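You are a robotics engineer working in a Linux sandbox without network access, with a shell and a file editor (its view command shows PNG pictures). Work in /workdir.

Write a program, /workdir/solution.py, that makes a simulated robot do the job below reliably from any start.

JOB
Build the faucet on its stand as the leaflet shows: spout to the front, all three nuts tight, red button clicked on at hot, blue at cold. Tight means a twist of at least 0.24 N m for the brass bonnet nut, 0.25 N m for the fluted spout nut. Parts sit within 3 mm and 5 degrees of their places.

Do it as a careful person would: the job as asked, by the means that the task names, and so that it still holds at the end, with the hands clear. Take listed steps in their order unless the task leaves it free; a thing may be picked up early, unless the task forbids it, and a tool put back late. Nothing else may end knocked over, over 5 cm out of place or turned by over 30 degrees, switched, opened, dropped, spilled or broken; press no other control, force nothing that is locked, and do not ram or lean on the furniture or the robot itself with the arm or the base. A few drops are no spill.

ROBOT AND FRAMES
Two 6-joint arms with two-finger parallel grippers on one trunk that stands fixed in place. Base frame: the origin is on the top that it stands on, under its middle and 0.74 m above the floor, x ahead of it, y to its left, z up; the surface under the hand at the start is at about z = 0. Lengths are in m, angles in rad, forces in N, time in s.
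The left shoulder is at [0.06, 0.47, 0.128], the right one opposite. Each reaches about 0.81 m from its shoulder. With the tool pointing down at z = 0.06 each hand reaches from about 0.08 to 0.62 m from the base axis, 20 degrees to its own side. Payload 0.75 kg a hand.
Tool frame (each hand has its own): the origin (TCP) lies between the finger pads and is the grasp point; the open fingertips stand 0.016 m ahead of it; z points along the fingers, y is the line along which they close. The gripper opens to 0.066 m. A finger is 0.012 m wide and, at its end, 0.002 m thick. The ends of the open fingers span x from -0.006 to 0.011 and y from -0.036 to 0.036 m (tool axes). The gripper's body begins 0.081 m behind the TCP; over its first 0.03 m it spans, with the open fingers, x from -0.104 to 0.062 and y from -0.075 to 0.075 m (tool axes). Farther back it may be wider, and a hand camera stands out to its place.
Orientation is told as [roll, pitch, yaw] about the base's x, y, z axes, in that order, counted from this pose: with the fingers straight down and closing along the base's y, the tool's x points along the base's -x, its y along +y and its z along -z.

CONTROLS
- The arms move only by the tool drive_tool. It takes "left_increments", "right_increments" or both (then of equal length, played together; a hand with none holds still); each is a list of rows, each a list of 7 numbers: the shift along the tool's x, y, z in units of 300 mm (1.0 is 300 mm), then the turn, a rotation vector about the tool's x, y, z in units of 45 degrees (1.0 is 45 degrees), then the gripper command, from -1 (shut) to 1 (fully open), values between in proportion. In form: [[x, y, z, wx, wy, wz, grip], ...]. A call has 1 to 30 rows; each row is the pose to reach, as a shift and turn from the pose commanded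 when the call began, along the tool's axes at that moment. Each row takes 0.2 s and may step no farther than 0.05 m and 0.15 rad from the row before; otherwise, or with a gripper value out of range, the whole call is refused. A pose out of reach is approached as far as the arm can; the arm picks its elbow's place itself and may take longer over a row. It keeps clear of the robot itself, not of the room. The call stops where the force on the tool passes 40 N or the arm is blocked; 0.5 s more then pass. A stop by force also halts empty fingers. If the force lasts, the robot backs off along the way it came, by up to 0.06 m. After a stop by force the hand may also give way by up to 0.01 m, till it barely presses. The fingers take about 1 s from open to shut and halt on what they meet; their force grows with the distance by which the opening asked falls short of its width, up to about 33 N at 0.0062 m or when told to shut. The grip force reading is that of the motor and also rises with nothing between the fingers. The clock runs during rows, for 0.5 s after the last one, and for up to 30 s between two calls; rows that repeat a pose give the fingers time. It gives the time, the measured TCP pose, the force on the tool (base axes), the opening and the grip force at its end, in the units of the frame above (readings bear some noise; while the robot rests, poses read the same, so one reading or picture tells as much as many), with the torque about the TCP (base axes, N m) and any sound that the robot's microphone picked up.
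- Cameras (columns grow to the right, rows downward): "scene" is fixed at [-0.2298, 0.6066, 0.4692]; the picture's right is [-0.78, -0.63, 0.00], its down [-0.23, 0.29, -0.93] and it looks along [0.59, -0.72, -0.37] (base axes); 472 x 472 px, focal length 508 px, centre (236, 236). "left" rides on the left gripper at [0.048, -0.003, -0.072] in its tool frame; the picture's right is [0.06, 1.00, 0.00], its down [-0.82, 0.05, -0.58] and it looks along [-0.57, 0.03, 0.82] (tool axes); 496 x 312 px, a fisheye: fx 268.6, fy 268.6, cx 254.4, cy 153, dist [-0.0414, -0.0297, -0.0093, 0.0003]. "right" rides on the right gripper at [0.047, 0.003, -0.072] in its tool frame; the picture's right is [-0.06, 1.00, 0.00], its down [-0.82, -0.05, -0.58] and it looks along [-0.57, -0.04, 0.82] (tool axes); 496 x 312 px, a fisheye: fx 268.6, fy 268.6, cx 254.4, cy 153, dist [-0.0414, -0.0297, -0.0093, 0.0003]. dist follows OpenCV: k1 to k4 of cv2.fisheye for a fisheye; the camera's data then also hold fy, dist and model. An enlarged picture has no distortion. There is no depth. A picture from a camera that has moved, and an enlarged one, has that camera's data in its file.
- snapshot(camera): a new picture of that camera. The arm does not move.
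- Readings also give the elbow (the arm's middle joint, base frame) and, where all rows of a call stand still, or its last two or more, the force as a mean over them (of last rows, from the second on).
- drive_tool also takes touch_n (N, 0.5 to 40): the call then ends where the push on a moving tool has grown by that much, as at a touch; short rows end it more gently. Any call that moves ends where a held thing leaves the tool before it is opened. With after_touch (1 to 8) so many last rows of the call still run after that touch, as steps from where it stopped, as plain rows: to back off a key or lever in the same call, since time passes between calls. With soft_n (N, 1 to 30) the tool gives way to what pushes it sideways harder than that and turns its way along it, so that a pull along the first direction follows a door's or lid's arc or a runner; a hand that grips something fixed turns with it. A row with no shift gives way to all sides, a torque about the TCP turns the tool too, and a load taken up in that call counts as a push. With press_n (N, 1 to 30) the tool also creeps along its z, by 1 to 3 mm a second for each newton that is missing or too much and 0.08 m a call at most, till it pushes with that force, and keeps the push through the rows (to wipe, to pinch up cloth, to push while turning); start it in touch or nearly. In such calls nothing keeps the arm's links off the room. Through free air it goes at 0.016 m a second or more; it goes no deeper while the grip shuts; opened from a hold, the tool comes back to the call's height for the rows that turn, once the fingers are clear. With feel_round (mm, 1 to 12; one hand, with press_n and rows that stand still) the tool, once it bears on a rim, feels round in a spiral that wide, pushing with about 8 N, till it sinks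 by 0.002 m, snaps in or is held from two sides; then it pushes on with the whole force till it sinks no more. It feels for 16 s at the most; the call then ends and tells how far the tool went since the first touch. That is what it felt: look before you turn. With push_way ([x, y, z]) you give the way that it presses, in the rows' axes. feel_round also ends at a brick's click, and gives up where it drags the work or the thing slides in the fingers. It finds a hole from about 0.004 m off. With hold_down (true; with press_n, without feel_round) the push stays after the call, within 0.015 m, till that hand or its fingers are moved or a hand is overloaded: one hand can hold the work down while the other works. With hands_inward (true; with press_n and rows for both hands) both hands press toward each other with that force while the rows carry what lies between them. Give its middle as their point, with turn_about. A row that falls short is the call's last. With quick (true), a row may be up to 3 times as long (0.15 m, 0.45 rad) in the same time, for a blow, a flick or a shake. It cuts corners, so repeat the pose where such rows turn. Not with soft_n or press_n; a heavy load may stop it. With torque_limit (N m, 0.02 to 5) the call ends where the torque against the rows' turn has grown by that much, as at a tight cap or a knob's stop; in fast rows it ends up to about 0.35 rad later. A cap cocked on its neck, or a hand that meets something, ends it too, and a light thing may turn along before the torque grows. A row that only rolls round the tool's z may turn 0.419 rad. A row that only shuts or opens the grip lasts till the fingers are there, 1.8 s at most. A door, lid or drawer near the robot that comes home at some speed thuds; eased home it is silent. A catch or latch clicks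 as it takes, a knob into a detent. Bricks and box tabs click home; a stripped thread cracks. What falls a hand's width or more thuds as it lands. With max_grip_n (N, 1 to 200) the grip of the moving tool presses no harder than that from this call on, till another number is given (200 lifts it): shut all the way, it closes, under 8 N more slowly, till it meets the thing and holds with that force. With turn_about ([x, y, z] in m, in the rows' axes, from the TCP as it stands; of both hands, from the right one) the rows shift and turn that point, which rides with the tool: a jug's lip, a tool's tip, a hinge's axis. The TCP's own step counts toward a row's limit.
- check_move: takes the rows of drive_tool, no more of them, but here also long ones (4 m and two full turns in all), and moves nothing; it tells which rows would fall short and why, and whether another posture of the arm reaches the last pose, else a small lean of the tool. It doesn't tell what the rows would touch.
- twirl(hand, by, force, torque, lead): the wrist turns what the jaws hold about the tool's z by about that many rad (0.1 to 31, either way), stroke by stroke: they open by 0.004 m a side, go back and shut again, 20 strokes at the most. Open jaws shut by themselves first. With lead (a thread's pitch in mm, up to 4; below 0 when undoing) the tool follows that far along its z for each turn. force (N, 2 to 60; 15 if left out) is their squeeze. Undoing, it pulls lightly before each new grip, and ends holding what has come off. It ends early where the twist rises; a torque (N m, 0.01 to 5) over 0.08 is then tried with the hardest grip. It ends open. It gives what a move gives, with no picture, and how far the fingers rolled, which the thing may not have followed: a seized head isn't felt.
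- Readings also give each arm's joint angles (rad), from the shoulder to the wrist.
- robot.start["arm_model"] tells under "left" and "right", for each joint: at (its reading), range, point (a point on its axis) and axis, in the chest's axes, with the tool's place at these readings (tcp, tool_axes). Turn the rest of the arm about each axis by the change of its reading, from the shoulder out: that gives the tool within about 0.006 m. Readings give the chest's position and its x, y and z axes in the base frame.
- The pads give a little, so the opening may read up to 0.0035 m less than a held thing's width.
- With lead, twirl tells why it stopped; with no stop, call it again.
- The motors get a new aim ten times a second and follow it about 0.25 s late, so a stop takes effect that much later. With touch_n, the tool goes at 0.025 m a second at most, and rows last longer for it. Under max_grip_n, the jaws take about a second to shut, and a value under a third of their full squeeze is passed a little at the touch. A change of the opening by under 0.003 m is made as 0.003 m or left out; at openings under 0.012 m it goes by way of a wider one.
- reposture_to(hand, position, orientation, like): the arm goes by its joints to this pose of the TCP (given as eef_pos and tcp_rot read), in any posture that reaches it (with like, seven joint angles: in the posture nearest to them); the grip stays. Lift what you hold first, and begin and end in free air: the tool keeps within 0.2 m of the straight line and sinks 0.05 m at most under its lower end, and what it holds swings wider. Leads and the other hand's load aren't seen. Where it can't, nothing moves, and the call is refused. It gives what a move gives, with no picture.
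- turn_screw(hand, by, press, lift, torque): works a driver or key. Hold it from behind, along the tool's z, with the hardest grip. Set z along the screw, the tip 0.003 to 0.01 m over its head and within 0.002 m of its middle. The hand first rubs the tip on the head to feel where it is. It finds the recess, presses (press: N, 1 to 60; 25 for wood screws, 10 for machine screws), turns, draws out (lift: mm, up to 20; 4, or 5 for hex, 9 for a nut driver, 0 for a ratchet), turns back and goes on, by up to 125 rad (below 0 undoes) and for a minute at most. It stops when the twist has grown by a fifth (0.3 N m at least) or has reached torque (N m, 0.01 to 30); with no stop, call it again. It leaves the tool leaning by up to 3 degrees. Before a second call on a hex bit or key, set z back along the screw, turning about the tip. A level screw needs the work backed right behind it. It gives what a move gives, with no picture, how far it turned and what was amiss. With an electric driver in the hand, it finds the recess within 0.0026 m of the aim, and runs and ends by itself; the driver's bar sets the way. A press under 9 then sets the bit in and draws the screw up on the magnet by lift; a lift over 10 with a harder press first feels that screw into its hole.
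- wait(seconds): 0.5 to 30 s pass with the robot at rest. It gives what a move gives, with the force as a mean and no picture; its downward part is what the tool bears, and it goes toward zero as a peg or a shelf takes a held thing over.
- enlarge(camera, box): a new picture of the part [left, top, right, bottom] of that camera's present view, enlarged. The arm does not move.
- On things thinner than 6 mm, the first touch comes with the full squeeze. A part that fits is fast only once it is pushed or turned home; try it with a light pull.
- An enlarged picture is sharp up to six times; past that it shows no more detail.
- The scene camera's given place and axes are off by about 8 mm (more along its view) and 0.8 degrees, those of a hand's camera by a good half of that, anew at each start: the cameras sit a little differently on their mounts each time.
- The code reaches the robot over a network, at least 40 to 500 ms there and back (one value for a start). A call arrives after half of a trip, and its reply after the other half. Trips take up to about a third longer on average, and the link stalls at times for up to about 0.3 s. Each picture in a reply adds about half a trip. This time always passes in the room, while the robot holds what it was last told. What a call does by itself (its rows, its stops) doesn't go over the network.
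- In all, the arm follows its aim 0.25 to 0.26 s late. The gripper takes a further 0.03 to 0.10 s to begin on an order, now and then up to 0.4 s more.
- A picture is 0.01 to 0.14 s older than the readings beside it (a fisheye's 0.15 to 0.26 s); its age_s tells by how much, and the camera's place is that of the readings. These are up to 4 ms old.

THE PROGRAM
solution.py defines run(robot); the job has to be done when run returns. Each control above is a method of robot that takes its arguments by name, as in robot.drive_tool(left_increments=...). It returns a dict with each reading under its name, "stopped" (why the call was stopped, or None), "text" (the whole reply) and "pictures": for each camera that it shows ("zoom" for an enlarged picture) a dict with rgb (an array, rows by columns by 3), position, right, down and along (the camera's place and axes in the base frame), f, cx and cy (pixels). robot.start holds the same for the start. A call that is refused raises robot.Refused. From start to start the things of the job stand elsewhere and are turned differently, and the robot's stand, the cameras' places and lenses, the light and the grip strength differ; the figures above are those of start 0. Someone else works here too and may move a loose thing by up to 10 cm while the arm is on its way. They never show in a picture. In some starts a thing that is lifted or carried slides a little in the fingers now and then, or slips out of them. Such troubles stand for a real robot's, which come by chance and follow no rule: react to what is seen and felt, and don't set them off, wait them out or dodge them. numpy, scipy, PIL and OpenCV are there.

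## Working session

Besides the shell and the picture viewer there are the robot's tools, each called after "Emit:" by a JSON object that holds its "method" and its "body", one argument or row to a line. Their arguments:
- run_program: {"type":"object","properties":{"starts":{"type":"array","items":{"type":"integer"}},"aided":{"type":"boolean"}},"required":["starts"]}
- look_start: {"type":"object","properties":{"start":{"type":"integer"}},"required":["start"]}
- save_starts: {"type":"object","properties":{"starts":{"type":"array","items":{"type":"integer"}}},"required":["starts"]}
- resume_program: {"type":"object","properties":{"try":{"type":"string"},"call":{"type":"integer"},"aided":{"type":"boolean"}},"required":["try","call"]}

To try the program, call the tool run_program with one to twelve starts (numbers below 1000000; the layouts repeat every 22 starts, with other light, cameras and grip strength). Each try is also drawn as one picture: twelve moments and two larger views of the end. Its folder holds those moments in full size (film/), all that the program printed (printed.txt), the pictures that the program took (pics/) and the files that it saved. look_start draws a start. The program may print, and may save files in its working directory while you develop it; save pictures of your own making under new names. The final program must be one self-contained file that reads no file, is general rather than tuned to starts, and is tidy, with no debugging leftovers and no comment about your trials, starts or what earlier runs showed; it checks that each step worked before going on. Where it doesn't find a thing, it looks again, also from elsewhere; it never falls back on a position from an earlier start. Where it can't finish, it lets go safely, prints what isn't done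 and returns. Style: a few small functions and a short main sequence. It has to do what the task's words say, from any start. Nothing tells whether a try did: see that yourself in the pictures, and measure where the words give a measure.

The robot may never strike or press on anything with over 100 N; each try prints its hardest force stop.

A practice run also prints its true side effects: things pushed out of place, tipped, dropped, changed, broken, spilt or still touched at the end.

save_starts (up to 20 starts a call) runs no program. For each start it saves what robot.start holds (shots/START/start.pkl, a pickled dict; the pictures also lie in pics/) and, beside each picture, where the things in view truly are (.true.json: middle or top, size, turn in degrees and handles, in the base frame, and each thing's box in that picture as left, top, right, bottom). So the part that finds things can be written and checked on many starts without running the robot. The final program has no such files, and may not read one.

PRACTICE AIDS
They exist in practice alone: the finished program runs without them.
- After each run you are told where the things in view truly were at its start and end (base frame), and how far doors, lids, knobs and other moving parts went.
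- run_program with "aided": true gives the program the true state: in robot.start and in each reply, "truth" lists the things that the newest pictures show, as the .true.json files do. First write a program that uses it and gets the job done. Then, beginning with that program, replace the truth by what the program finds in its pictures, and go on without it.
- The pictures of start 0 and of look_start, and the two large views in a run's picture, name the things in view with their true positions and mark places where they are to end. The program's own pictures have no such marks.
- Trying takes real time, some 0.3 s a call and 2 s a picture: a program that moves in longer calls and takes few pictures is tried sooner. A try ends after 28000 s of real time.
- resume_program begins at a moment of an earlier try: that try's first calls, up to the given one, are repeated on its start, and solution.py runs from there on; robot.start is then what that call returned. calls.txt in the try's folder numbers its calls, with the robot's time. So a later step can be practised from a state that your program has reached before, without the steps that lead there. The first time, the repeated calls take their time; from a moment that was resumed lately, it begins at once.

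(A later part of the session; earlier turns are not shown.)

```bash
cd /workdir && cat src/e_scene.py src/f_bench.py
```

```text
# ---------------------------------------------------------------- the bench

CELL = 2 * MM
XS, YS = np.arange(-0.26, 0.3, CELL), np.arange(-0.52, 0.52, CELL)
X, Y = np.meshgrid(XS, YS, indexing='ij')
ON_BOARD, ON_STAND = ((x0 < X) & (X < x1) & (y0 < Y) & (Y < y1) for x0, x1, y0, y1 in (BOARD, STAND))
FLOOR = np.where(ON_STAND, STAND_TOP, ON_BOARD * BOARD_TOP)
KERBS = cv2.dilate(FLOOR, np.ones((3, 3), np.uint8))
LEAFLET = np.maximum(X - BOARD[1] - 3 * MM, 0) * 1.75 * (abs(Y) < 0.27)
POSTS = np.vstack([shape.cloud + [0, y, STAND_TOP] for shape, y in ((SIDE_POST, HOT), (MIDDLE_POST, MIDDLE), (SIDE_POST, COLD))])
BARE = [((-52, 38, -60), (-26, 65, 25)), ((-9, -12, -50), (10, 12, 30))]


def cells(points):
    return tuple(np.clip(((points[..., k] - ticks[0]) / CELL + 0.5).astype(int), 0, len(ticks) - 1)
                 for k, ticks in enumerate((XS, YS)))


def swollen(image, radius):
    size = 2 * round(radius / CELL) + 1
    return cv2.dilate(image.astype(np.float32), cv2.getStructuringElement(cv2.MORPH_ELLIPSE, (size, size)))


def relief(points):
    """A height map of points."""
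    heights = np.zeros(X.shape)
    np.maximum.at(heights, cells(points), points[:, 2])
    return cv2.morphologyEx(heights, cv2.MORPH_CLOSE, np.ones((3, 3), np.uint8))


def tones(view):
    """The picture's colours against that of the board."""
    rgb, shown = overhead(view, XS, YS, BOARD_TOP)
    wood = rgb[shown & ON_BOARD & (swollen(ON_STAND, 20 * MM) == 0)] + 5
    warmth = wood[:, 0] / wood[:, 2]
    ratio = (view.smooth() + 5) / (np.median(wood[warmth >= np.percentile(warmth, 25)], 0) if len(wood) else 150)
    return (np.log(ratio) @ [[100, 0, 0], [-100, -100, 100], [0, 100, 0]]).round().astype(np.int16)


def coloured(tone, colour):
    return np.any([cv2.inRange(tone, low, high) for low, high in colour], 0)


def tumbles(kind):
    """Axes for all the ways in which a fallen part may be turned."""
    step = min(15 * DEGREE, 6.5 * MM / kind.shape.radius)
    spins = [np.eye(3)] if kind.shape.round else [rest[:3, :3] for rest in kind.rests[::3]]
    return [turn(yaw * UP) @ turn(pitch * LEFT) @ spin
            for pitch in np.linspace(0, kind.tips * DEGREE, int(kind.tips * DEGREE / step) + 2)
            for yaw in np.linspace(0, 2 * np.pi, int(2 * np.pi * np.sin(pitch) / step) + 1, endpoint=False) for spin in spins]


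class Survey:
    """Several wide views of the bench, searched together."""

    def __init__(self, views):
        self.views, self.tones = views, [tones(view) for view in views]
        self.near = [np.hypot(X - view.eye[0], Y - view.eye[1]) < 0.34 for view in views]

    def gathered(self, images, heights):
        """For each cell: the sum of the views' images at that height over it, and how many views show it."""
        total = np.zeros((*X.shape, 2))
        for view, near, image in zip(self.views, self.near, images):
            pixels = view.pixels(np.c_[X[near], Y[near], heights[near]])
            x, y = np.clip(pixels + 0.5, 0, np.array(image.shape[::-1]) - 1).astype(int).T
            total[near] += np.c_[image[y, x], np.ones(len(x))] * view.clear[y, x, None]
        return total[..., 0], total[..., 1]

    def candidates(self, kind, free):
        """The likeliest ways for the kind to rest, each with the cells where the colours allow it."""
        images, shares, options = [coloured(tone, kind.colour) for tone in self.tones], {}, []
        for rest in kind.rests:
            share = 0
            for x, y, z in np.round(placed(rest, kind.spots * MM) / [CELL, CELL, 4 * MM]).astype(int):
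                if z not in shares:
                    votes, voters = self.gathered(images, FLOOR + z * 4 * MM)
                    votes = (votes / (voters + 0.3)).astype(np.float32)
                    shares[z] = free * (votes - cv2.blur(votes, (45, 45)) / 3)
                share = share + np.roll(shares[z], (-x, -y), (0, 1)) / len(kind.spots)
            options.append(((share * free).max(), rest, np.flatnonzero(free & (share > 0.3))))
        return [(rest, chosen) for _, rest, chosen in sorted(options, key=lambda option: -option[0])[:60] if len(chosen)]

    def clarity(self, shape, rest, feet):
        """How clearly the views show the shape's outline, for each of these places of its foot."""
        total, axes = np.zeros((2, len(feet))), rest[:3, :3]
        tiles = np.floor(feet[:, :2] / 0.07) @ [1, 100]
        for tile in np.unique(tiles):
            chosen = np.flatnonzero(tiles == tile)
            middle = feet[chosen].mean(0)
            for view, near in zip(self.views, self.near):
                if near[cells(middle)] and view.shows(view.pixels(feet[chosen] + 10 * MM * UP)).any():
                    points, along = rough_outline(shape, tuple(np.round(5 * unit(view.eye - middle) @ axes)))
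                    total[:, chosen] += view.agreement(points @ axes.T, along @ axes.T, feet[chosen], 1.2 * MM)
        return total[0] / (total[1] + 0.5)

    def resting(self, shape, place):
        """How a part near the board's edge rests: tipped steeply across it only if the views bear that out."""
        tipped = settled(shape, place)
        if tilt(tipped) < 0.35:
            return tipped
        return max(place, tipped, key=lambda way: self.clarity(shape, way, way[:3, 3] + lattice(2 * MM, MM, BACK, LEFT)).max())

    def find(self, kind, count, free):
        """Up to count parts of a kind; the cells that they take up are struck from free."""
        sightings, parts = [], []
        for rest, chosen in self.candidates(kind, free & ~(ON_STAND & (len(kind.rests) > 100))):
            feet = np.c_[X.flat[chosen], Y.flat[chosen], FLOOR.flat[chosen]] + rest[:3, 3]
            clarity = self.clarity(kind.shape, rest, feet)
            sightings += [(clarity[k], pose(feet[k], rest[:3, :3])) for k in np.flatnonzero(clarity > kind.clarity)]
        for clarity, place in sorted(sightings, key=lambda sighting: -sighting[0]):
            if len(parts) <= count and free[cells(placed(place, kind.spots * MM))].all():  #D
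                log('   found', kind.name, '%.2f' % clarity, brief(place), 'SPARE' if len(parts) == count else '')  #D
                if len(parts) == count: break  #D
            if len(parts) < count and free[cells(placed(place, kind.spots * MM))].all():
                parts.append(Part(kind, self.resting(kind.shape, place)))
                free &= ~footprint(parts[-1], 4 * MM)
        return parts

    def news(self, earlier):
        """For each view: where it differs from the nearest of the earlier ones."""
        for view, tone in zip(self.views, self.tones):
            before = min(earlier, key=lambda other: np.linalg.norm(gap(other.camera, view.camera)))
            corners = view.eye * [1, 1, 0] + circle(0.05, 0.02, 4)
            warp = cv2.getPerspectiveTransform(*(np.float32(seen.pixels(corners)) for seen in (before, view)))
            change = np.float32(tone - cv2.warpPerspective(tones(before), warp, tone.shape[1::-1]))
            yield np.linalg.norm(cv2.GaussianBlur(change, None, 1) * [1, 1, 0.5], axis=2) > 18

    def lumps(self, kind, earlier, heights):
        """The places off the stand where most of the kind's colour has newly come to lie on the heights, each with its mass."""
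        images = [coloured(tone, kind.colour) & new for tone, new in zip(self.tones, self.news(earlier))]
        layers, blur = [], kind.shape.cloud[:, 0].max() / 2
        for height in np.arange(2, 46, 4) * MM:
            votes, voters = self.gathered(images, FLOOR + height)
            layers.append(np.float32(votes / (voters + 1)) ** 2 * (FLOOR + height > heights) * ~ON_STAND * (LEAFLET == 0))
        mass = gaussian_filter(np.array(layers), blur / np.array([6 * MM, CELL, CELL])).max(0)
        peaks = np.flatnonzero((mass == swollen(mass, 20 * MM)) & (mass > 0.15))
        return [(mass.flat[k], np.array([X.flat[k], Y.flat[k], 0])) for k in sorted(peaks, key=lambda k: -mass.flat[k])[:3]]

    def clearest(self, shape, axes, middles):
        """Of these places for a shape's middle: how clearly it shows at the best, that place, and the axes."""
        clarity = self.clarity(shape, pose(rotation=axes), middles - axes @ shape.middle)
        return clarity.max(), middles[clarity.argmax()], axes

    def lying(self, kind, spot, heights):
        """The part that shows best near a spot on the heights, turned any way, and how clearly."""
        shape, shifts, rough, fine = kind.shape, spot + lattice(14 * MM, 2 * MM, BACK, LEFT), [], []
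        for axes in tumbles(kind):
            points = (shape.cloud[::len(shape.cloud) // 200 + 1] - shape.middle) @ axes.T
            lifts = (heights[cells(points + shifts[:, None])] - points[:, 2]).max(1, keepdims=True)
            rough.append(self.clearest(shape, axes, np.vstack([shifts + (lifts + more * MM) * UP for more in (-1, 3, 7)])))
        for best in sorted(rough, key=FIRST)[-6:]:
            for size in np.array([2, 2, 1, 1, 0.5]) * MM:
                middles = best[1] + lattice(size, size, BACK, LEFT, UP)
                turns = np.vstack([0 * UP, np.eye(3), -np.eye(3)]) * 1.2 * size / shape.radius
                best = max((self.clearest(shape, turn(vector) @ best[2], middles) for vector in turns), key=FIRST)
            fine.append(best)
        clarity, middle, axes = max(fine, key=FIRST)
        return Part(kind, pose(middle - axes @ shape.middle, axes)), clarity

    def fallen(self, kind, earlier, heights):
        """A part of the kind that has come to lie tipped over since the earlier views, or None."""
        best, least = None, 0.06
        for mass, spot in self.lumps(kind, earlier, heights):
            part, clarity = self.lying(kind, spot, heights)
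            log('   fallen?', kind.name, 'v %.2f c %.2f' % (mass, clarity), brief(part.place))  #D
            if clarity > 0.3 and mass * clarity > least:
                best, least = part, mass * clarity
        return best if best and tilt(best.place) > 0.25 else None

    def clutter(self):
        """A height map of all that shows on the board, such as holders, and of bulky things beside it."""
        edged = (np.linalg.norm(view.grain(1.0)[..., :2] - 128.0, axis=2) / 127 for view in self.views)
        edges, voters = self.gathered(edged, FLOOR + 8 * MM)
        low = cv2.medianBlur((edges > 0.3 * (voters + 1)).astype(np.uint8), 3) > 0
        low &= swollen(~ON_BOARD | ON_STAND, 8 * MM) == 0
        heights = (BOARD_TOP + 16 * MM) * (swollen(swollen(low, 4 * MM) == 0, 8 * MM) == 0)
        bare, solid = [coloured(tone, BARE) for tone in self.tones], ~ON_BOARD & (LEAFLET == 0)
        for height in (40 * MM, 60 * MM, 80 * MM):
            votes, voters = self.gathered(bare, np.full(X.shape, height))
            solid &= (votes == 0) & (voters > 1)
            heights[swollen(swollen(~solid, 14 * MM) == 0, 14 * MM) > 0] = height
        return heights


def settled(shape, place):
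    """The pose that a part takes where it lies across the edge of the board."""
    points = placed(place, shape.cloud)
    floor = FLOOR[cells(points)]
    if np.ptp(floor) != BOARD_TOP:
        return place
    levers = np.c_[np.ones(len(points)), points[:, :2] - place[:2, 3]]
    rise, along_x, along_y = linprog(levers.mean(0), -levers, points[:, 2] - floor, bounds=(None, None)).x
    return nudged(place, np.array([0, 0, rise, along_y, -along_x, 0])) if np.hypot(along_x, along_y) > 0.05 else place


def footprint(part, margin):
    """The cells that a part covers, with its holes and a margin."""
    covered = cv2.morphologyEx(relief(part.cloud() + UP), cv2.MORPH_CLOSE, cv2.getStructuringElement(cv2.MORPH_ELLIPSE, (17, 17)))
    return swollen(covered, margin) > 0


class Room:
    """Tells how far points keep from a height map."""

    def __init__(self, heights):
        self.layers = np.array([-swollen(-heights, 2 * MM), *(swollen(heights, margin * MM) for margin in range(0, 13, 2))])

    def clearance(self, points):
        """In mm, up to 12; -2 where they graze it and -4 where they hit it."""
        return 2 * (self.layers[(slice(None), *cells(points))] < points[:, 2]).all(1).sum() - 4

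    def lift(self, points):
        """How far the points must rise to pass over everything near them."""
        return (self.layers[-1][cells(points)] - points[:, 2]).max()


DESCENT = np.array([50, 35, 22, 12, 8, 5, 2.5, 0]) * MM


class Bench:
    """The two hands, and what they know of the things on the bench."""

    def __init__(self, robot):
        self.hands = Hand(robot, 'right'), Hand(robot, 'left')
        self.loose, self.fitted, self.clutter = [], [], np.zeros(X.shape)
        self.first_views, self.busy, self.near_post = [], None, False

    @property
    def snaps(self):
        return sum(hand.snaps for hand in self.hands)

    def lying_about(self, kind):
        return [part for part in self.loose if part.kind is kind]

    def heights(self, without=None):
        clouds = [part.cloud() for part in self.loose + self.fitted if part is not without]
        return np.maximum.reduce([FLOOR, LEAFLET, relief(np.vstack([POSTS, *clouds]))])

    def top(self, place):
        """The height of a post with what is on it."""
        return self.heights()[np.hypot(X - place[0, 3], Y - place[1, 3]) < 15 * MM].max()

    def rooms(self, part, place=None):
        """What surely, and what may be in the way of the fingers that handle a part; a post at the place is not."""
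        heights = self.heights(without=part)
        if place is not None and relief(POSTS)[cells(place[:3, 3])]:
            heights[np.hypot(X - place[0, 3], Y - place[1, 3]) < 24 * MM] = 0
        return Room(heights), Room(np.maximum(heights, self.clutter * ~footprint(part, 6 * MM)))

    def nearest_hand(self, place):
        return min(self.hands, key=lambda hand: np.linalg.norm(place[:3, 3] - hand.shoulder))

    def park(self):
        if self.busy:
            self.travel(self.busy, pose([-0.05, 0.39 * self.busy.outward, 0.26], pointing(-0.5 * self.busy.outward)))
        self.busy = None

    def travel(self, hand, goal):
        """Takes a hand to a pose, over whatever lies between and with the other hand out of the way."""
        if self.busy is not hand:
            self.park()
        self.busy, origin, goal = hand, hand.tool, hand.within_reach(goal)
        end, stretch = hand.angles_for(goal), gap(origin, goal)[:3]
        if end is None:
            raise Trouble('a place is out of reach')
        room = Room(np.maximum(np.maximum(self.heights(), self.clutter), 85 * MM))
        body = np.vstack([gripper(hand.opening), *([hand.load.cloud()] if hand.load else [])])
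        shares = np.linspace(0, 1, 2 + int(max(np.linalg.norm(stretch) / 0.025, abs(end - hand.angles).max() / 0.1)))
        way = [pose(origin[:3, 3] + share * stretch, hand.true_forward(hand.angles + share * (end - hand.angles))[0][:3, :3])
               for share in shares]
        lifts = np.array([max(room.lift(placed(tool, body)), 0) + 12 * MM for tool in way])
        lifts = (lifts - 0.5 * abs(shares[:, None] - shares) * np.linalg.norm(stretch[:2])).max(1)
        way = [*map(raised, way, lifts), *(raised(goal, height) for height in DESCENT[DESCENT <= lifts[-1]])]
        if hand.old_bias is not None:
            hand.rise(lifts[0] + 10 * MM, pace=20 * MM)
            hand.restate()
        hand.move(*map(hand.within_reach, way))

    def look_from(self, hand, x, y, z, inward, lean=0):
        """A located view from the hand's own side of the bench, or None."""
        hand.opening = OPEN
        self.travel(hand, pose([x, y * hand.outward, z], pointing(-inward * hand.outward, lean)))
        return hand.locate()


# ---------------------------------------------------------------- getting to know the bench

def find_stand(bench):
    right, left = bench.hands
    right.restate()
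    left.restate()
    left.move(pose([0.22, 0.33, 0.27], pointing(-0.5)))
    for x, y, yaw in ((0.33, -0.15, 0), (0.25, -0.1, 0), (0.3, -0.2, 0.5), (0.3, -0.05, -0.5)):
        right.move(pose([x, y, 0.28], pointing(yaw)))
        kit = find_kit(right.picture([20, 0, 490, 200]))
        if kit is not None:
            right.kit = left.kit = kit
            return
    raise Trouble('the stand is nowhere to be seen')


def calibrate(bench):
    """Lets each hand learn its errors from the kit, and where its fingertips are."""
    base = np.zeros(4)
    for hand in bench.hands:
        hand.errors[14:18], sightings = base, []
        views = [bench.look_from(hand, 0, *where)
                 for where in ((0.2, 0.22, 0), (0.2, 0.22, 0.7), (0.28, 0.2, 1.5), (0.2, 0.17, 0.3, 0.35))]
        for where in ((0.28, 0.14, 0.5), (0.25, 0.16, -0.5), (0.25, 0.14, 1, 0.3), (0.22, 0.14, 0), (0.3, 0.17, 0.2)):
            if sum(share > 0.75 for share, _ in sightings) < 2:
                views.append(bench.look_from(hand, 0, *where))
                sightings.append(hand.find_fingertips())
        share, hand.seat = max(sightings, key=FIRST)
        if share < 0.5 or sum(view is not None for view in views) < 3:
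            raise Trouble(f'the {hand.side} hand cannot find its bearings')
        base = hand.errors[14:18]


VIEWPOINTS = ((0, 0.17, 0, 0), (0.03, 0.17, 1.2, 0.2), (0.02, 0.27, 1.57, 0), (0.02, 0.38, 1.57, 0), (0.08, 0.28, 0, 0.1),
              (-0.02, 0.27, -0.3, 0), (-0.12, 0.24, 0, 0))


def list_parts(bench, seen, wanted):
    """Lists the loose parts that the views show. Since the first views, one of the wanted kind may have fallen."""
    bench.loose = []
    free, heights = (LEAFLET == 0) & (swollen(relief(POSTS), 2 * MM) == 0), bench.heights()
    for kind in KINDS:
        missing = kind.count - sum(part.kind is kind for part in bench.fitted)
        bench.loose += seen.find(kind, missing, free) if missing else []
    if wanted.tips and bench.first_views and (fallen := seen.fallen(wanted, bench.first_views, heights)):
        covered = footprint(fallen, 4 * MM)
        bench.loose = [fallen, *(part for part in bench.loose if not covered[cells(part.place[:3, 3])])]
    bench.clutter, bench.first_views = seen.clutter(), bench.first_views or seen.views


def survey(bench, wanted):
    """Finds the parts that are still to be fitted; it looks again from elsewhere while the wanted kind is missing."""
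    views = []
    for back, out in ((0, 0), (-0.07, -0.06), (0.03, 0.06)):
        for hand in sorted(bench.hands, key=lambda hand: hand is not bench.busy):
            views += [bench.look_from(hand, x + back, y + out, 0.19, inward, lean) for x, y, inward, lean in VIEWPOINTS]
        for view in filter(None, views[-14:]): keep(view, 'wide')  #D
        list_parts(bench, Survey([view for view in views if view]), wanted)
        if bench.lying_about(wanted):
            return
    raise Trouble(f'no {wanted.name} is to be seen')


# ---------------------------------------------------------------- planning

GRAZING = 100


@dataclass
class Carry:
    """A way to take a part to a goal; hold is the tool's pose in the part's frame."""
    hand: Hand
    part: Part
    grip: Grip
    hold: np.ndarray
    goal: np.ndarray


def effort(hand, tool, above, opening, rooms, easy_roll=1.3):
    """How awkward it is for a hand to come down by so much to a pose; infinite where it cannot."""
    arm, lean = hand.arm(raised(tool, above)), np.pi - tilt(tool)
    stretch = np.linalg.norm(arm)
    if stretch > 0.592 or np.hypot(*arm[:2]) < 0.17 or lean > 1.2:
        return np.inf
    points = np.vstack([placed(tool, gripper(opening)), placed(raised(tool, above / 2), gripper(OPEN))])
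    sure, likely = (room.clearance(points) for room in rooms)
    roll = wrapped(bearing(-tool[:, 0]) - bearing(arm))
    costs = np.array([(12 - sure) / 4, (12 - likely) / 8, max(stretch - 0.56, 0) / 0.015, roll / easy_roll])
    mishaps = sum(abs(tool - other)[:3, :3].max() < 0.3 and abs(tool - other)[:2, 3].max() < 20 * MM for other in hand.mishaps)
    return costs @ costs + lean / 0.12 + 4 * mishaps + GRAZING * (sure < 0) if sure > -4 else np.inf


def holds(part, grip):
    """Each way for the fingers to take the part where it lies, with how far the floor keeps them up."""
    tipped = tilt(part.place) / DEGREE
    pitches = grip.pitches if tipped < 14 else np.outer(tipped - np.arange(-7.5, 55, 7.5), (1, -1)).flat
    for rise, pitch, spin in product(grip.rises, pitches, grip.spins):
        tool = part.place @ raised(grip.tool(spin, pitch), rise * MM)
        tips = placed(tool, gripper(grip.approach * MM)[:30])
        lift = max((KERBS[cells(tips)] + 0.8 * MM - tips[:, 2]).max(), 0)
        if abs(tool[2, 1]) < 0.25 and lift < 7 * MM:
            yield invert(part.place) @ raised(tool, lift), lift


def plan(bench, part, grip, goals, above, least=np.inf):
    """The least awkward way to bring a part down by so much to one of the goals (each with a cost), or None.

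    A light grip closes across the arm's direction, where the hand is steadiest.
    """
    if not goals:
        return None
    rooms, there, easy_roll = bench.rooms(part, part.place), bench.rooms(part, goals[0][1]), 0.3 if grip.shut else 1.3
    takes = [(effort(hand, part.place @ hold, 55 * MM, grip.approach * MM, rooms, easy_roll) + lift / (2 * MM), hand, hold)
             for hold, lift in holds(part, grip) for hand in bench.hands]
    best = None
    for take, hand, hold in sorted(takes, key=FIRST):
        for extra, goal in goals:
            if take + extra >= least:
                break
            if tilt(goal) > 1:
                goal = goal @ upright(0, 0, 0, -bearing(hold[:, 2]))
            total = take + extra + effort(hand, raised(goal @ hold, 4 * MM), above, grip.release * MM, there)
            if total < least and all(hand.reaches(place @ hold) for place in (part.place, goal, raised(goal, above))):
                least, best = total, Carry(hand, part, grip, hold, goal)
    if best: log('  plan', part.kind.name, best.hand.side, '%.1f' % least, brieft(part.place @ best.hold), '->', brieft(best.goal @ best.hold))  #D
    return best


def hover(bench, hand, part, grip, hold):
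    """Brings a hand over a part on its post, with the fingers ready."""
    tool, hand.opening = part.place @ hold, OPEN * 0.6
    bench.travel(hand, raised(tool, max(bench.top(part.place) + 26 * MM - tool[2, 3], 25 * MM)))
    hand.locate()
    hand.jaws(grip.approach * MM)
    hand.settle(hand.within_reach(raised(tool, hand.above(tool) - 5 * MM)), 0.8 * MM)


def come_over(bench, part, grip):
    """The same for the handiest hand; gives that hand and its pose in the part's frame."""
    rooms = bench.rooms(part, part.place)
    options = [(effort(hand, part.place @ hold, 25 * MM, grip.approach * MM, rooms)
                + (np.linalg.norm(gap(hand.tool, part.place @ hold)[3:]) if hand is bench.busy else 4), hand, hold)
               for hold, _ in holds(part, grip) for hand in bench.hands]
    cost, hand, hold = min(options, key=FIRST)
    if cost == np.inf:
        raise Trouble(f'the {part.kind.name} cannot be reached on its post')
    hover(bench, hand, part, grip, hold)
    return hand, hold


def lays(part):
    """The ways to lay a part down: the cost, the rest, and poses of the tool that would take it up again."""
    kind, grip = part.kind, part.kind.grip
    tools = [grip.tool(spin, 0) for spin in grip.spins[::3] + grip.spins[-1:]]
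    ways = [(0, rest, tools) for rest in rests(range(0, 360, 30), kind.droop, kind.droop / 3)]
    if tilt(part.place) > 1:
        tools, radius = [grip.tool(0, 52), grip.tool(180, -52)], kind.shape.cloud[:, 0].max() / MM
        ways += [(25 if part.askew() else -25, rest, tools) for rest in rests(range(0, 360, 40), 90, radius)]
    return ways


def free_places(bench, part, seat):
    """Where a part can be laid down, each place with what it costs to take it to its seat from there."""
    taken = (np.maximum(bench.heights(), bench.clutter) > FLOOR) | ON_STAND
    barred = (swollen(taken, 22 * MM) > 0) | (swollen(FLOOR, 12 * MM) + swollen(-FLOOR, 12 * MM) > 0)
    kind, hand, rooms, ways, places = part.kind, bench.nearest_hand(seat), bench.rooms(part), lays(part), []
    for spot in lattice(0.3, 0.015, BACK, LEFT):
        if -0.18 < spot[0] < 0.15 and placed(hand.kit, spot)[0] > 0.15 and not barred[cells(spot)]:
            cost = None
            for extra, rest, tools in ways:
                goal = raised(pose(spot), FLOOR[cells(spot)]) @ rest
                if not barred[cells(placed(goal, kind.shape.cloud[::15]))].any():
                    if cost is None or not kind.shape.round or tilt(rest) > 1:
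                        cost = min(effort(hand, raised(goal @ tool, 4 * MM), 55 * MM, kind.grip.approach * MM, rooms)
                                   for tool in tools)
                    places.append((cost + extra + np.linalg.norm(gap(goal, seat)[:2]) / 0.04, goal))
    return sorted(places, key=FIRST)
```

```bash
cd /workdir && for d in runs/059_* runs/060_* runs/061_* runs/064_* runs/066_*; do awk -v d=${d#runs/} '/^== STEP/{s=$3" "$4} /TROUBLE/{if (!(s in seen)) {seen[s]=1; print d, s, substr($0,11,120)}}' $d/dev.log; done | grep -v 'seal ring is not in the fingers'; cat t42.py; cat x9.py
```

```text
059_start57 9 spout the right hand was stopped: stopped in row 18 (right hand): the held thing left the tool; the commanded pose is now the 
059_start57 11 spout the spout nut is not in the fingers
059_start57 14 handle the left hand was stopped: stopped in row 6 (left hand): the held thing left the tool; the commanded pose is now the mea
060_start58 12 dome the dome is not where it was
060_start59 5 bonnet the bonnet nut is not where it was
060_start59 6 bonnet the left hand was stopped: stopped in row 7 (left hand): the held thing left the tool; the commanded pose is now the mea
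060_start60 8 seal the right hand was stopped: stopped in row 2 (right hand): the held thing left the tool; the commanded pose is now the m
060_start62 2 cartridge the cartridge is not in the fingers
060_start65 5 bonnet the bonnet nut is not where it was
060_start65 6 bonnet a nut jams
060_start67 7 diverter the left hand was stopped: stopped in row 7 (left hand): the force on the tool passed its limit at 40 N (the readings ar
060_start67 10 seal the right hand was stopped: stopped in row 2 (right hand): the held thing left the tool; the commanded pose is now the m
060_start67 14 handle something keeps the fingers from the handle
060_start68 10 seal the seal ring is not where it was
060_start68 14 handle something keeps the fingers from the handle
060_start69 7 diverter the diverter is not where it was
061_start70 6 bonnet the bonnet nut is not where it was
061_start72 10 seal the right hand was stopped: stopped in row 2 (right hand): the held thing left the tool; the commanded pose is now the m
061_start73 0 deck the deck plate is not where it was
061_start73 8 seal the right hand was stopped: stopped in row 2 (right hand): the held thing left the tool; the commanded pose is now the m
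061_start73 9 spout the spout does not find its way on
061_start73 10 seal the right hand was stopped: stopped in row 2 (right hand): the held thing left the tool; the commanded pose is now the m
061_start75 10 seal the seal ring is not on its post
061_start75 11 spout the spout nut is not where it was
061_start76 6 bonnet the left hand was stopped: stopped in row 6 (left hand): the held thing left the tool; the commanded pose is now the mea
061_start76 8 seal the seal ring is not on its post
061_start77 3 gasket the gasket does not find its way on
061_start77 5 bonnet the right hand was stopped: stopped in row 15 (right hand): the held thing left the tool; the commanded pose is now the 
061_start77 6 bonnet no bonnet nut is to be seen
061_start81 8 seal the right hand was stopped: stopped in row 2 (right hand): the held thing left the tool; the commanded pose is now the m
061_start81 13 dome the left hand was stopped: stopped in row 5 (left hand): the held thing left the tool; the commanded pose is now the mea
064_start82 0 deck the deck plate is not where it was
064_start85 6 bonnet the bonnet nut is not where it was
064_start87 17 blue the blue button is not where it was
064_start89 9 spout the left hand was stopped: stopped in row 8 (left hand): the held thing left the tool; the commanded pose is now the mea
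064_start89 11 spout the right hand was stopped: stopped in row 10 (right hand): the held thing left the tool; the commanded pose is now the 
064_start89 14 handle the handle is not where it was
064_start91 10 seal the seal ring does not come along
064_start93 16 red a place is out of reach
066_start114 5 bonnet the bonnet nut is not where it was
066_start115 11 spout the spout nut is not where it was
066_start115 12 dome the right hand was stopped: stopped in row 29 (right hand): the held thing left the tool; the commanded pose is now the 
066_start115 13 dome the dome is not where it was
066_start121 10 seal a place is out of reach
066_start123 8 seal something keeps the fingers from the seal ring
066_start123 14 handle the handle cannot be reached
066_start125 0 deck the right hand was stopped: stopped in row 13 (right hand): the held thing left the tool; the commanded pose is now the 
import sys, glob, time, resource, lib
from lib import *
from t20 import load
lib.log = lambda *a: print(*a)
Survey.__init__=lib._init; Survey.clutter=lib._clutter
run = glob.glob('runs/' + sys.argv[1])[0]
print('rss',resource.getrusage(0).ru_maxrss/1024); t0=time.time()
S = Survey([load(f)[0] for f in sorted(glob.glob(run + '/k*_wide.pkl'))[:14]])
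free = (LEAFLET == 0) & (swollen(relief(POSTS), 2 * MM) == 0)
for k in KINDS: S.find(k, k.rests, k.count, free); print('      rss',resource.getrusage(0).ru_maxrss//1024)
print((S.clutter()>0).sum(), time.time()-t0,[list(v.grains) for v in S.views[:3]])
print('rss',resource.getrusage(0).ru_maxrss/1024)

# experiment: the whole job, with the fingers opened on the way once for some parts
K = int(os.getcwd().split('start')[-1]) if 'start' in os.getcwd() else 0
DROPS = [(6, 13), (5, 2), (6, 12), (13, 2), (5, 13), (6, 1)][K % 6]
_trace_call, CAP_CALLS = trace_call, [9999]
def trace_call(h, batch):
    _trace_call(h, batch)
    if h.robot.n > CAP_CALLS[0]: CAP_CALLS[0] = 9999; raise SystemError('too many calls')
_getattr, DROP, ARMED = Spy.__getattr__, [None], [False]
def _dropping(self, name):
    f = _getattr(self, name)
    def call(**kw):
        if name == 'drive_tool' and DROP[0]:
            hand, share = DROP[0]; rows = kw.get(hand.side + '_increments', [])
            if len(rows) > 10:
                for row in rows[int(share * len(rows)):]: row[6] = 1.0
                hand.opening, DROP[0] = OPEN, None; log('== DROP %.2f' % share)
        return f(**kw)
    return call
Spy.__getattr__ = _dropping
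_put_on, rng = put_on, np.random.default_rng(K)
def put_on(bench, carry, step):
    if ARMED[0]: DROP[0], ARMED[0] = (carry.hand, rng.uniform(0.25, 0.6)), False
    try:
        return _put_on(bench, carry, step)
    finally:
        DROP[0] = None
def run(robot):
    robot = Spy(robot); bench = Bench(robot); find_stand(bench); calibrate(bench); lost, done = set(), []
    for k, step in enumerate(STEPS):
        if step.y in lost: continue
        checkpoint(bench, step); ARMED[0] = k in DROPS; CAP_CALLS[0] = robot.n + 380
        try:
            do_step(bench, step); done.append(step)
            for part, earlier in zip(bench.fitted, done):
                if part.kind is MAY_TURN.get(step.kind): set_straight(bench, part, earlier)
        except Exception as e:
            log('  CRASH', traceback.format_exc()[-900:]); print('CRASH', k, repr(e)); lost.add(step.y); CAP_CALLS[0] = 9999
            with suppress(Trouble): free_hand(bench)
    CAP_CALLS[0] = 9999
    with suppress(Trouble): bench.park()
    print('done', len(done)); log('== END', time.strftime('%H:%M:%S'))
```

```bash
cd /workdir && cat dev.py; cat mo; ./st 066_start125 0 40 200
```

```text
# ---- development aids
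import pickle, time, os, resource, traceback
np.set_printoptions(precision=2, suppress=True, linewidth=200)
_LOG = open('dev.log', 'w') if __name__ != 'lib' else None
def log(*a):
    print(*a, file=_LOG, flush=True)
_N = [0]
def keep(view, tag, **kw):
    _N[0] += 1
    name = 'k%03d_%s' % (_N[0], tag.replace(' ', ''))
    cv2.imwrite(name + '.png', view.rgb[..., ::-1].astype(np.uint8))
    pickle.dump(dict(f=view.f, centre=view.centre, camera=view.camera, clear=np.packbits(view.clear), **kw), open(name + '.pkl', 'wb'))
    return name
def mm(step):
    return np.r_[step[:3] * 1000, np.degrees(step[3:])].round(1)
def brief(p):
    return '(%.1f %.1f %.1f y%.0f t%.1f)' % (*p[:3, 3] * 1000, np.degrees(bearing(p[:, 0] if p[2, 2] > 0.5 else p[:, 2])), np.degrees(tilt(p)))
def brieft(p):
    return '(%.1f %.1f %.1f h%.0f l%.0f)' % (*p[:3, 3] * 1000, np.degrees(bearing(-p[:, 0])), 180 - np.degrees(tilt(p)))

class Spy:
    """Counts calls, logs texts."""
    def __init__(self, robot, n=0):
        self._r, self.n, self.start, self.Refused, self.truth, self.x0 = robot, n, robot.start, robot.Refused, robot.start.get('truth'), None
    def __getattr__(self, name):
        f = getattr(self._r, name)
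        def call(**kw):
            r = f(**kw); self.n += 1
            if r.get('truth'): self.truth = r['truth']
            extra = [l for l in r['text'].split('\n') if not l.startswith(('time', 'left_', 'right_', 'chest', 'truth', 'stops so far', 'left joints allow', 'right joints allow')) and name != 'enlarge']
            if extra: log('   #%d %s:' % (self.n, name), ' | '.join(extra)[:400])
            return r
        return call
def draw(view, shape, place):
    cam = invert(place) @ view.camera
    px = view.pixels(shape.outline(cam[:3, 3])[0], cam)
    im = np.ascontiguousarray(view.rgb.astype(np.uint8)[..., ::-1])
    for p in px[view.shows(px)]: cv2.circle(im, tuple(int(t) for t in np.round(p * 8)), 8, (0, 255, 0), -1, cv2.LINE_AA, 3)
    return im
def keep_fit(view, tag, shape, place, **kw):
    name = keep(view, tag, place=place, **kw); cv2.imwrite('o' + name[1:] + '.jpg', draw(view, shape, place)[::-1, ::-1]); return name[:4]

_NAMES = {'deck plate': 'plate', 'seal ring': 'seal ring', 'red button': 'red', 'blue button': 'blue', 'spout': 'swing', 'spout nut': 'spout nut', 'bonnet nut': 'bonnet'}
def truth(robot, tag, place):
    """The true pose of the nearest such thing, relative to place."""
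    if not getattr(robot, 'truth', None): return ''
    name = tag.split(' ', 1)[1]
    things = robot.truth['things'] if isinstance(robot.truth, dict) else robot.truth
    for t in things:
        if 'plate' in t['name'] and robot.x0 is None: robot.x0 = 0.289 if t['centre'][0] < 0.46 else 0.389
    if robot.x0 is None: return ''
    c = [t for t in things if _NAMES.get(name, name) in t['name']]
    if not c: return 'TRUE none'
    k = next(k for k in KINDS if k.name == name)
    mid = placed(place, (k.shape.cloud.min(0) + k.shape.cloud.max(0)) / 2)
    t = min(c, key=lambda t: np.linalg.norm(np.array(t['centre']) - [robot.x0, -0.08, 0] - mid))
    return 'TRUE d%s z%.0f y%.0f t%.0f' % (((np.array(t['centre']) - [robot.x0, -0.08, 0] - mid) * 1000).round(1), t['foot_top_z'][0] * 1000, t['yaw'] + 90, t['tilt'])

def checkpoint(bench, step):
    i = next(i for i, s in enumerate(STEPS) if s is step); robot = bench.hands[0].robot
    log('== STEP %d %s y=%.0f call %d t=%.0f %s cpu %.0f rss %.0f' % (i, step.kind.name, step.y * 1000, robot.n, max(h.reply['time'] for h in bench.hands), time.strftime('%H:%M:%S'), time.process_time(), resource.getrusage(0).ru_maxrss / 1024))
    parts = lambda ps: [(p.kind.name, p.place) for p in ps]
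    hands = [{k: ({a: b for a, b in v.items() if a != 'pictures'} if k == 'reply' else v) for k, v in h.__dict__.items() if k not in ('robot', 'chain', 'grip')} for h in bench.hands]
    pickle.dump(dict(hands=hands, chains=[h.chain.__dict__ for h in bench.hands], loose=parts(bench.loose), fitted=parts(bench.fitted), clutter=bench.clutter.astype(np.float16), busy=bench.busy and bench.busy.side, n=robot.n, x0=robot.x0), open('cp%02d.pkl' % i, 'wb'))

def restore(robot, path):
    d = pickle.load(open(path, 'rb')); robot = Spy(robot, d['n']); robot.x0 = d['x0']
    bench = Bench.__new__(Bench); hands = []
    for hd, cd in zip(d['hands'], d['chains']):
        h = Hand.__new__(Hand); h.__dict__.update(hd); h.grip = None; h.robot = robot; h.chain = Chain.__new__(Chain); h.chain.__dict__.update(cd); hands.append(h)
    kinds = {k.name: k for k in KINDS}
    bench.hands, bench.clutter = tuple(hands), d['clutter'].astype(float)
    bench.loose, bench.fitted = ([Part(kinds[n], p) for n, p in d[key]] for key in ('loose', 'fitted'))
    bench.busy = next((h for h in hands if h.side == d['busy']), None)
    bench.first_views, bench.near_post = [], False
    return bench

_TRACE = open('trace.log', 'w') if __name__ != 'lib' else None
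_RAW = open('raw.pkl', 'wb') if __name__ != 'lib' else None
def trace_call(h, batch):
    t = h.tool
    print('#%d %s rows %d' % (h.robot.n, h.side[0], len(batch)), brieft(t), 'F', h.force.round(0), 'w %.1f/%.1f' % (h.width / MM, h.opening / MM), 'lag', ((batch[-1] - h.angles) * 1000).round(0), 'bias', (h.bias * 1000).round(0), 'dq', ((h.angles - getattr(h, '_q', h.angles)) * 1000).round(0), file=_TRACE, flush=True)
    pickle.dump(dict(n=h.robot.n, side=h.side, before=getattr(h, '_q', h.angles), order0=h.order, batch=np.array(batch), angles=h.angles, force=h.force, bias=h.bias, load=h.load and h.load.kind.name, stopped=h.reply['stopped']), _RAW); _RAW.flush()
    h._q = h.angles

def resume(path, first, last):
    def run(robot):
        bench = restore(robot, '/workdir/runs/%s/cp%02d.pkl' % (path, first))
        for step in STEPS[first:last + 1]:
            checkpoint(bench, step); do_step(bench, step)
            for part, earlier in zip(bench.fitted, STEPS):
                if part.kind is MAY_TURN.get(step.kind): set_straight(bench, part, earlier)
        bench.park()
    return run

# surveys of parallel tries take turns, to keep within this machine's memory
import fcntl, ctypes
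_init, _clutter = Survey.__init__, Survey.clutter
def _locked_init(self, views):
    self._lock = open('/tmp/survey%d.lock' % (os.getpid() % 2), 'w'); fcntl.flock(self._lock, fcntl.LOCK_EX); _init(self, views)
def _locked_clutter(self):
    out = _clutter(self)
    for v in self.views: v.grains.clear()
    self.tones = None; ctypes.CDLL('libc.so.6').malloc_trim(0); self._lock.close()
    return out
Survey.__init__, Survey.clutter = _locked_init, _locked_clutter

OFFSET, PEEK = np.zeros(6), False
def true_of(robot, name, near):
    things = robot.truth['things'] if isinstance(robot.truth, dict) else robot.truth
    c = [t for t in things if name in t['name']]
    if not c: return None
    t = min(c, key=lambda t: np.linalg.norm(np.array(t['centre']) - [robot.x0, -0.08, 0] - near))
    return ((np.array(t['centre']) - [robot.x0, -0.08, 0] - near * [1, 1, 0]) * 1000).round(1), 'yaw', t['yaw'], 'tilt', t['tilt']
def peek(hand, part):
    if not PEEK or not hand.robot.truth or part.kind is not seal_ring: return
    at = part.place[:3, 3] * [1, 1, 0] + 0.115 * UP
    log('   peek', keep(hand.close_up(at + RING.cloud, 8 * MM), 'peek')[:4], true_of(hand.robot, 'ring', at), brieft(hand.tool))
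#!/usr/bin/env python3
# mo cols size  RUNPREFIX:kNNN ...  -> v/a.png (raw picture beside overlay when suffix +)
import sys,glob,os
from PIL import Image, ImageDraw
cols,size=int(sys.argv[1]),int(sys.argv[2]); ims=[]
for a in sys.argv[3:]:
    r,k=a.split(':'); d=sorted(glob.glob('/workdir/runs/'+r+'*'))[-1]
    for kk in k.split(','):
        f=glob.glob(d+'/k'+kk.rstrip('+r')+'_*.png')[0]; o=d+'/o'+os.path.basename(f)[1:-4]+'.jpg'
        l=[Image.open(f).rotate(180)] if kk[-1] in '+r' or not os.path.exists(o) else []
        if os.path.exists(o) and kk[-1]!='r': l.append(Image.open(o))
        for m in l:
            s=size/max(m.size); m=m.convert('RGB').resize((int(m.width*s),int(m.height*s)),Image.LANCZOS); ImageDraw.Draw(m).text((3,3),r[-2:]+' '+os.path.basename(f)[:-4],fill=(255,255,0)); ims.append(m)
w=max(m.width for m in ims); h=max(m.height for m in ims); cols=min(cols,len(ims))
W=Image.new('RGB',(w*cols,h*((len(ims)+cols-1)//cols)))
for i,m in enumerate(ims): W.paste(m,(w*(i%cols),h*(i//cols)))
W.save('/workdir/v/a.png')
== STEP 0 deck plate y=0 call 34 t=72 01:20:00 cpu 2 rss 135
 plan deck plate right 4.5 (120.0 1.9 29.5 h90 l0) -> (0.0 1.9 60.0 h90 l0)
 pre deck plate k015 (120.6 0.0 12.0 y0 t0.5) moved [0.6 0. -0. 0. ] c 0.75 slide [0.5 0.4]
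 settle 0.5/-0.6
 settle 0.8/-0.5
 reach [-0.1 0.8 -0.5 0.1 0.5 -0.1] [1. 1.9 8.3]
 shut [2.7 0.3 -0.8] w 55.4 f 32.8
 #74 drive_tool: stopped in row 13 (right hand): the held thing left the tool
 TROUBLE the right hand was stopped: stopped in row 13 (right hand): the held thing left the tool
 restate [0.4 0.3 0.5 0.2 -0.1 -0. ] [5.1 8.3 4.5] True
 settle 0.9/-0.1 0.2/0.6
 sink 4 63.9/5 61.1/3 .. 5.8/4 2.8/4 0.4/4 -2.8/4 [-1.1 -0.8]
 proud -2.8
 plan deck plate right 8.3 (118.0 1.9 29.5 h92 l0) -> (-0.0 -1.9 60.0 h-90 l0)
 pre deck plate k030 (118.4 0.7 12.0 y1 t0.6) moved [0.4 0.7 -0. -0.1] c 0.75 slide [0.5 0.4]
 settle 0.9/-3.5
 settle 0.5/-0.5
 reach [-0.2 0.4 -0.5 0.1 0. 0.1] [1.4 1.6 3.9]
 shut [0.6 0. -1. ] w 55.4 f 32.9
 held deck plate k031 (-0.6 0.3 126.6 y-180 t0.4) moved [-0. 0.1 0. -0.1] c 0.51 slide [0.6 0.4]
 settle 0.8/-0.4 1.3/-0.3 1.4/0.6 2.7/-0.9 1.7/0.8 1.6/0.1 0.9/-0.3 0.7/0.1
 sink 4 6.2/3~1.6 3.7/10~0.8 0.8/2~0.3 -3.4/2~0.4 [0.3 -0.1]
 sink 4 66.9/4 62.9/2 .. 2.9/2 0.2/4 -0.1/9 -0.1/12 [-0.2 -0.1]
```

```bash
cd /workdir && ./mo 3 420 066_start115:096+,185+,186+ ; ls t4*.py t5*.py 2>/dev/null; cat t20.py | head -30; cat t46.py 2>/dev/null | head -50
```

```text
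t4.py
t40.py
t41.py
t42.py
t43.py
t44.py
t45.py
t46.py
t47.py
# where the post shows in the picture of the held ring
import sys,glob,re,pickle; from lib import *
import lib; lib.log=lambda *a:None
def load(f):
    d=pickle.load(open(f,'rb')); rgb=cv2.imread(f[:-4]+'.png')[...,::-1]
    v=View(dict(rgb=rgb,f=d['f'],cx=d['centre'][0]+.5,cy=d['centre'][1]+.5),d['camera']); v.clear=np.unpackbits(d['clear'])[:rgb.shape[0]*rgb.shape[1]].reshape(rgb.shape[:2]); return v,d
TOP=Shape(Solid((0,60),(13,60),(13,73.7),(12,76.7),(7.4,76.7),(7.4,60),smooth=[2],plain=[1,5]))
def mask(v,place):
    for a in range(24):
        pts=np.array([[r*np.cos(t),r*np.sin(t),z] for t in np.array([a,a+1])*np.pi/12 for r in (12.8,20.3) for z in (-.3,4.3)])*MM
        cv2.fillConvexPoly(v.clear,cv2.convexHull(v.pixels(placed(place,pts)).round().astype(np.int32)),0)
ims=[];rows=[]
if __name__=='__main__':
  for d in sorted(glob.glob('runs/06[01]_start*')+glob.glob('runs/059_start*')):
    L=open(d+'/dev.log').read().split('\n')
    for i,l in enumerate(L):
        m=re.search(r'held seal ring (k\d+) \((\S+) (\S+) (\S+) .*TRUE d\[([^\]]*)\]',l)
        if not m or not 130<float(m[4])<145 or abs(float(m[2]))>6: continue
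        dt=np.array(m[5].split(),float)
        post=None
        for l2 in L[i+1:i+9]:
            m2=re.search(r'pre seal ring (k\d+) \((\S+) (\S+) (\S+) .*TRUE d\[([^\]]*)\] z(\d+) y\S+ t(\d+)',l2)
            if m2:
                if int(m2[7])<4: post=np.array([m2[2],m2[3]],float)+np.array(m2[5].split(),float)[:2]
                v2,_=load(glob.glob(d+'/'+m2[1]+'*.pkl')[0]); p2,c2=match(v2,TOP,upright(0,0,STAND_TOP),lattice(3*MM,.5*MM,BACK,LEFT),np.zeros((1,3)))
                break
        else: continue
        v,dd=load(glob.glob(d+'/'+m[1]+'*.pkl')[0]); mask(v,dd['place'])
        p,c=match(v,TOP,upright(0,0,STAND_TOP),lattice(3*MM,.5*MM,BACK,LEFT),np.zeros((1,3)))
        need=None if post is None else post-dt[:2]
# why no relay plan
from t36 import *
class R: start={}; Refused=Exception
kinds={k.name:k for k in KINDS}
for arg in sys.argv[1:]:
    s,name=arg.split(':'); kind=next(k for k in KINDS if k.name.startswith(name))
    bench=restore(R,'runs/063_start%s/cp17.pkl'%s)
    a=pickle.load(open('runs/063_start%s/after.pkl'%s,'rb')); T=[(NAME[t['name']],(np.array(t['centre'])-[a['x0'],-.08,0]),t['tilt']) for t in a['things']]
    res=[r for r in pickle.load(open('/tmp/fallen%s.pkl'%s,'rb')) if r[0]==kind.name]
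    part=Part(kind,max(res,key=lambda r:r[1]*r[2]*(r[2]>.3))[3]); cov=footprint(part,4*MM)
    bench.loose=[part]+[q for q in (Part(kinds[n],p) for n,p in pickle.load(open('/tmp/first%s.pkl'%s,'rb'))) if not cov[cells(q.place[:3,3])]]
    print(s,kind.name,brief(part.place),'near:',[(q.kind.name,brief(q.place),judge(q,T)) for q in bench.loose[1:] if np.linalg.norm(mid(q)-mid(part))<.08])
    grip=tilt(part.place)>1 and kind.flip or kind.grip; rooms=bench.rooms(part,part.place); hs=list(holds(part,grip)); out=[]
    for hold,lift in hs:
        tool=part.place@hold; hand=bench.nearest_hand(tool)
        c1=rooms[0].clearance(placed(tool,gripper(grip.approach*MM))); c2=rooms[0].clearance(placed(raised(tool,27*MM),gripper(OPEN)))
        out.append('%s %d/%d e%.0f'%(brieft(tool).split(' ',3)[3][:-1],c1,c2,min(effort(h,tool,55*MM,grip.approach*MM,rooms) for h in bench.hands)))
    print('   ',len(hs),'; '.join(out[:36]))
```

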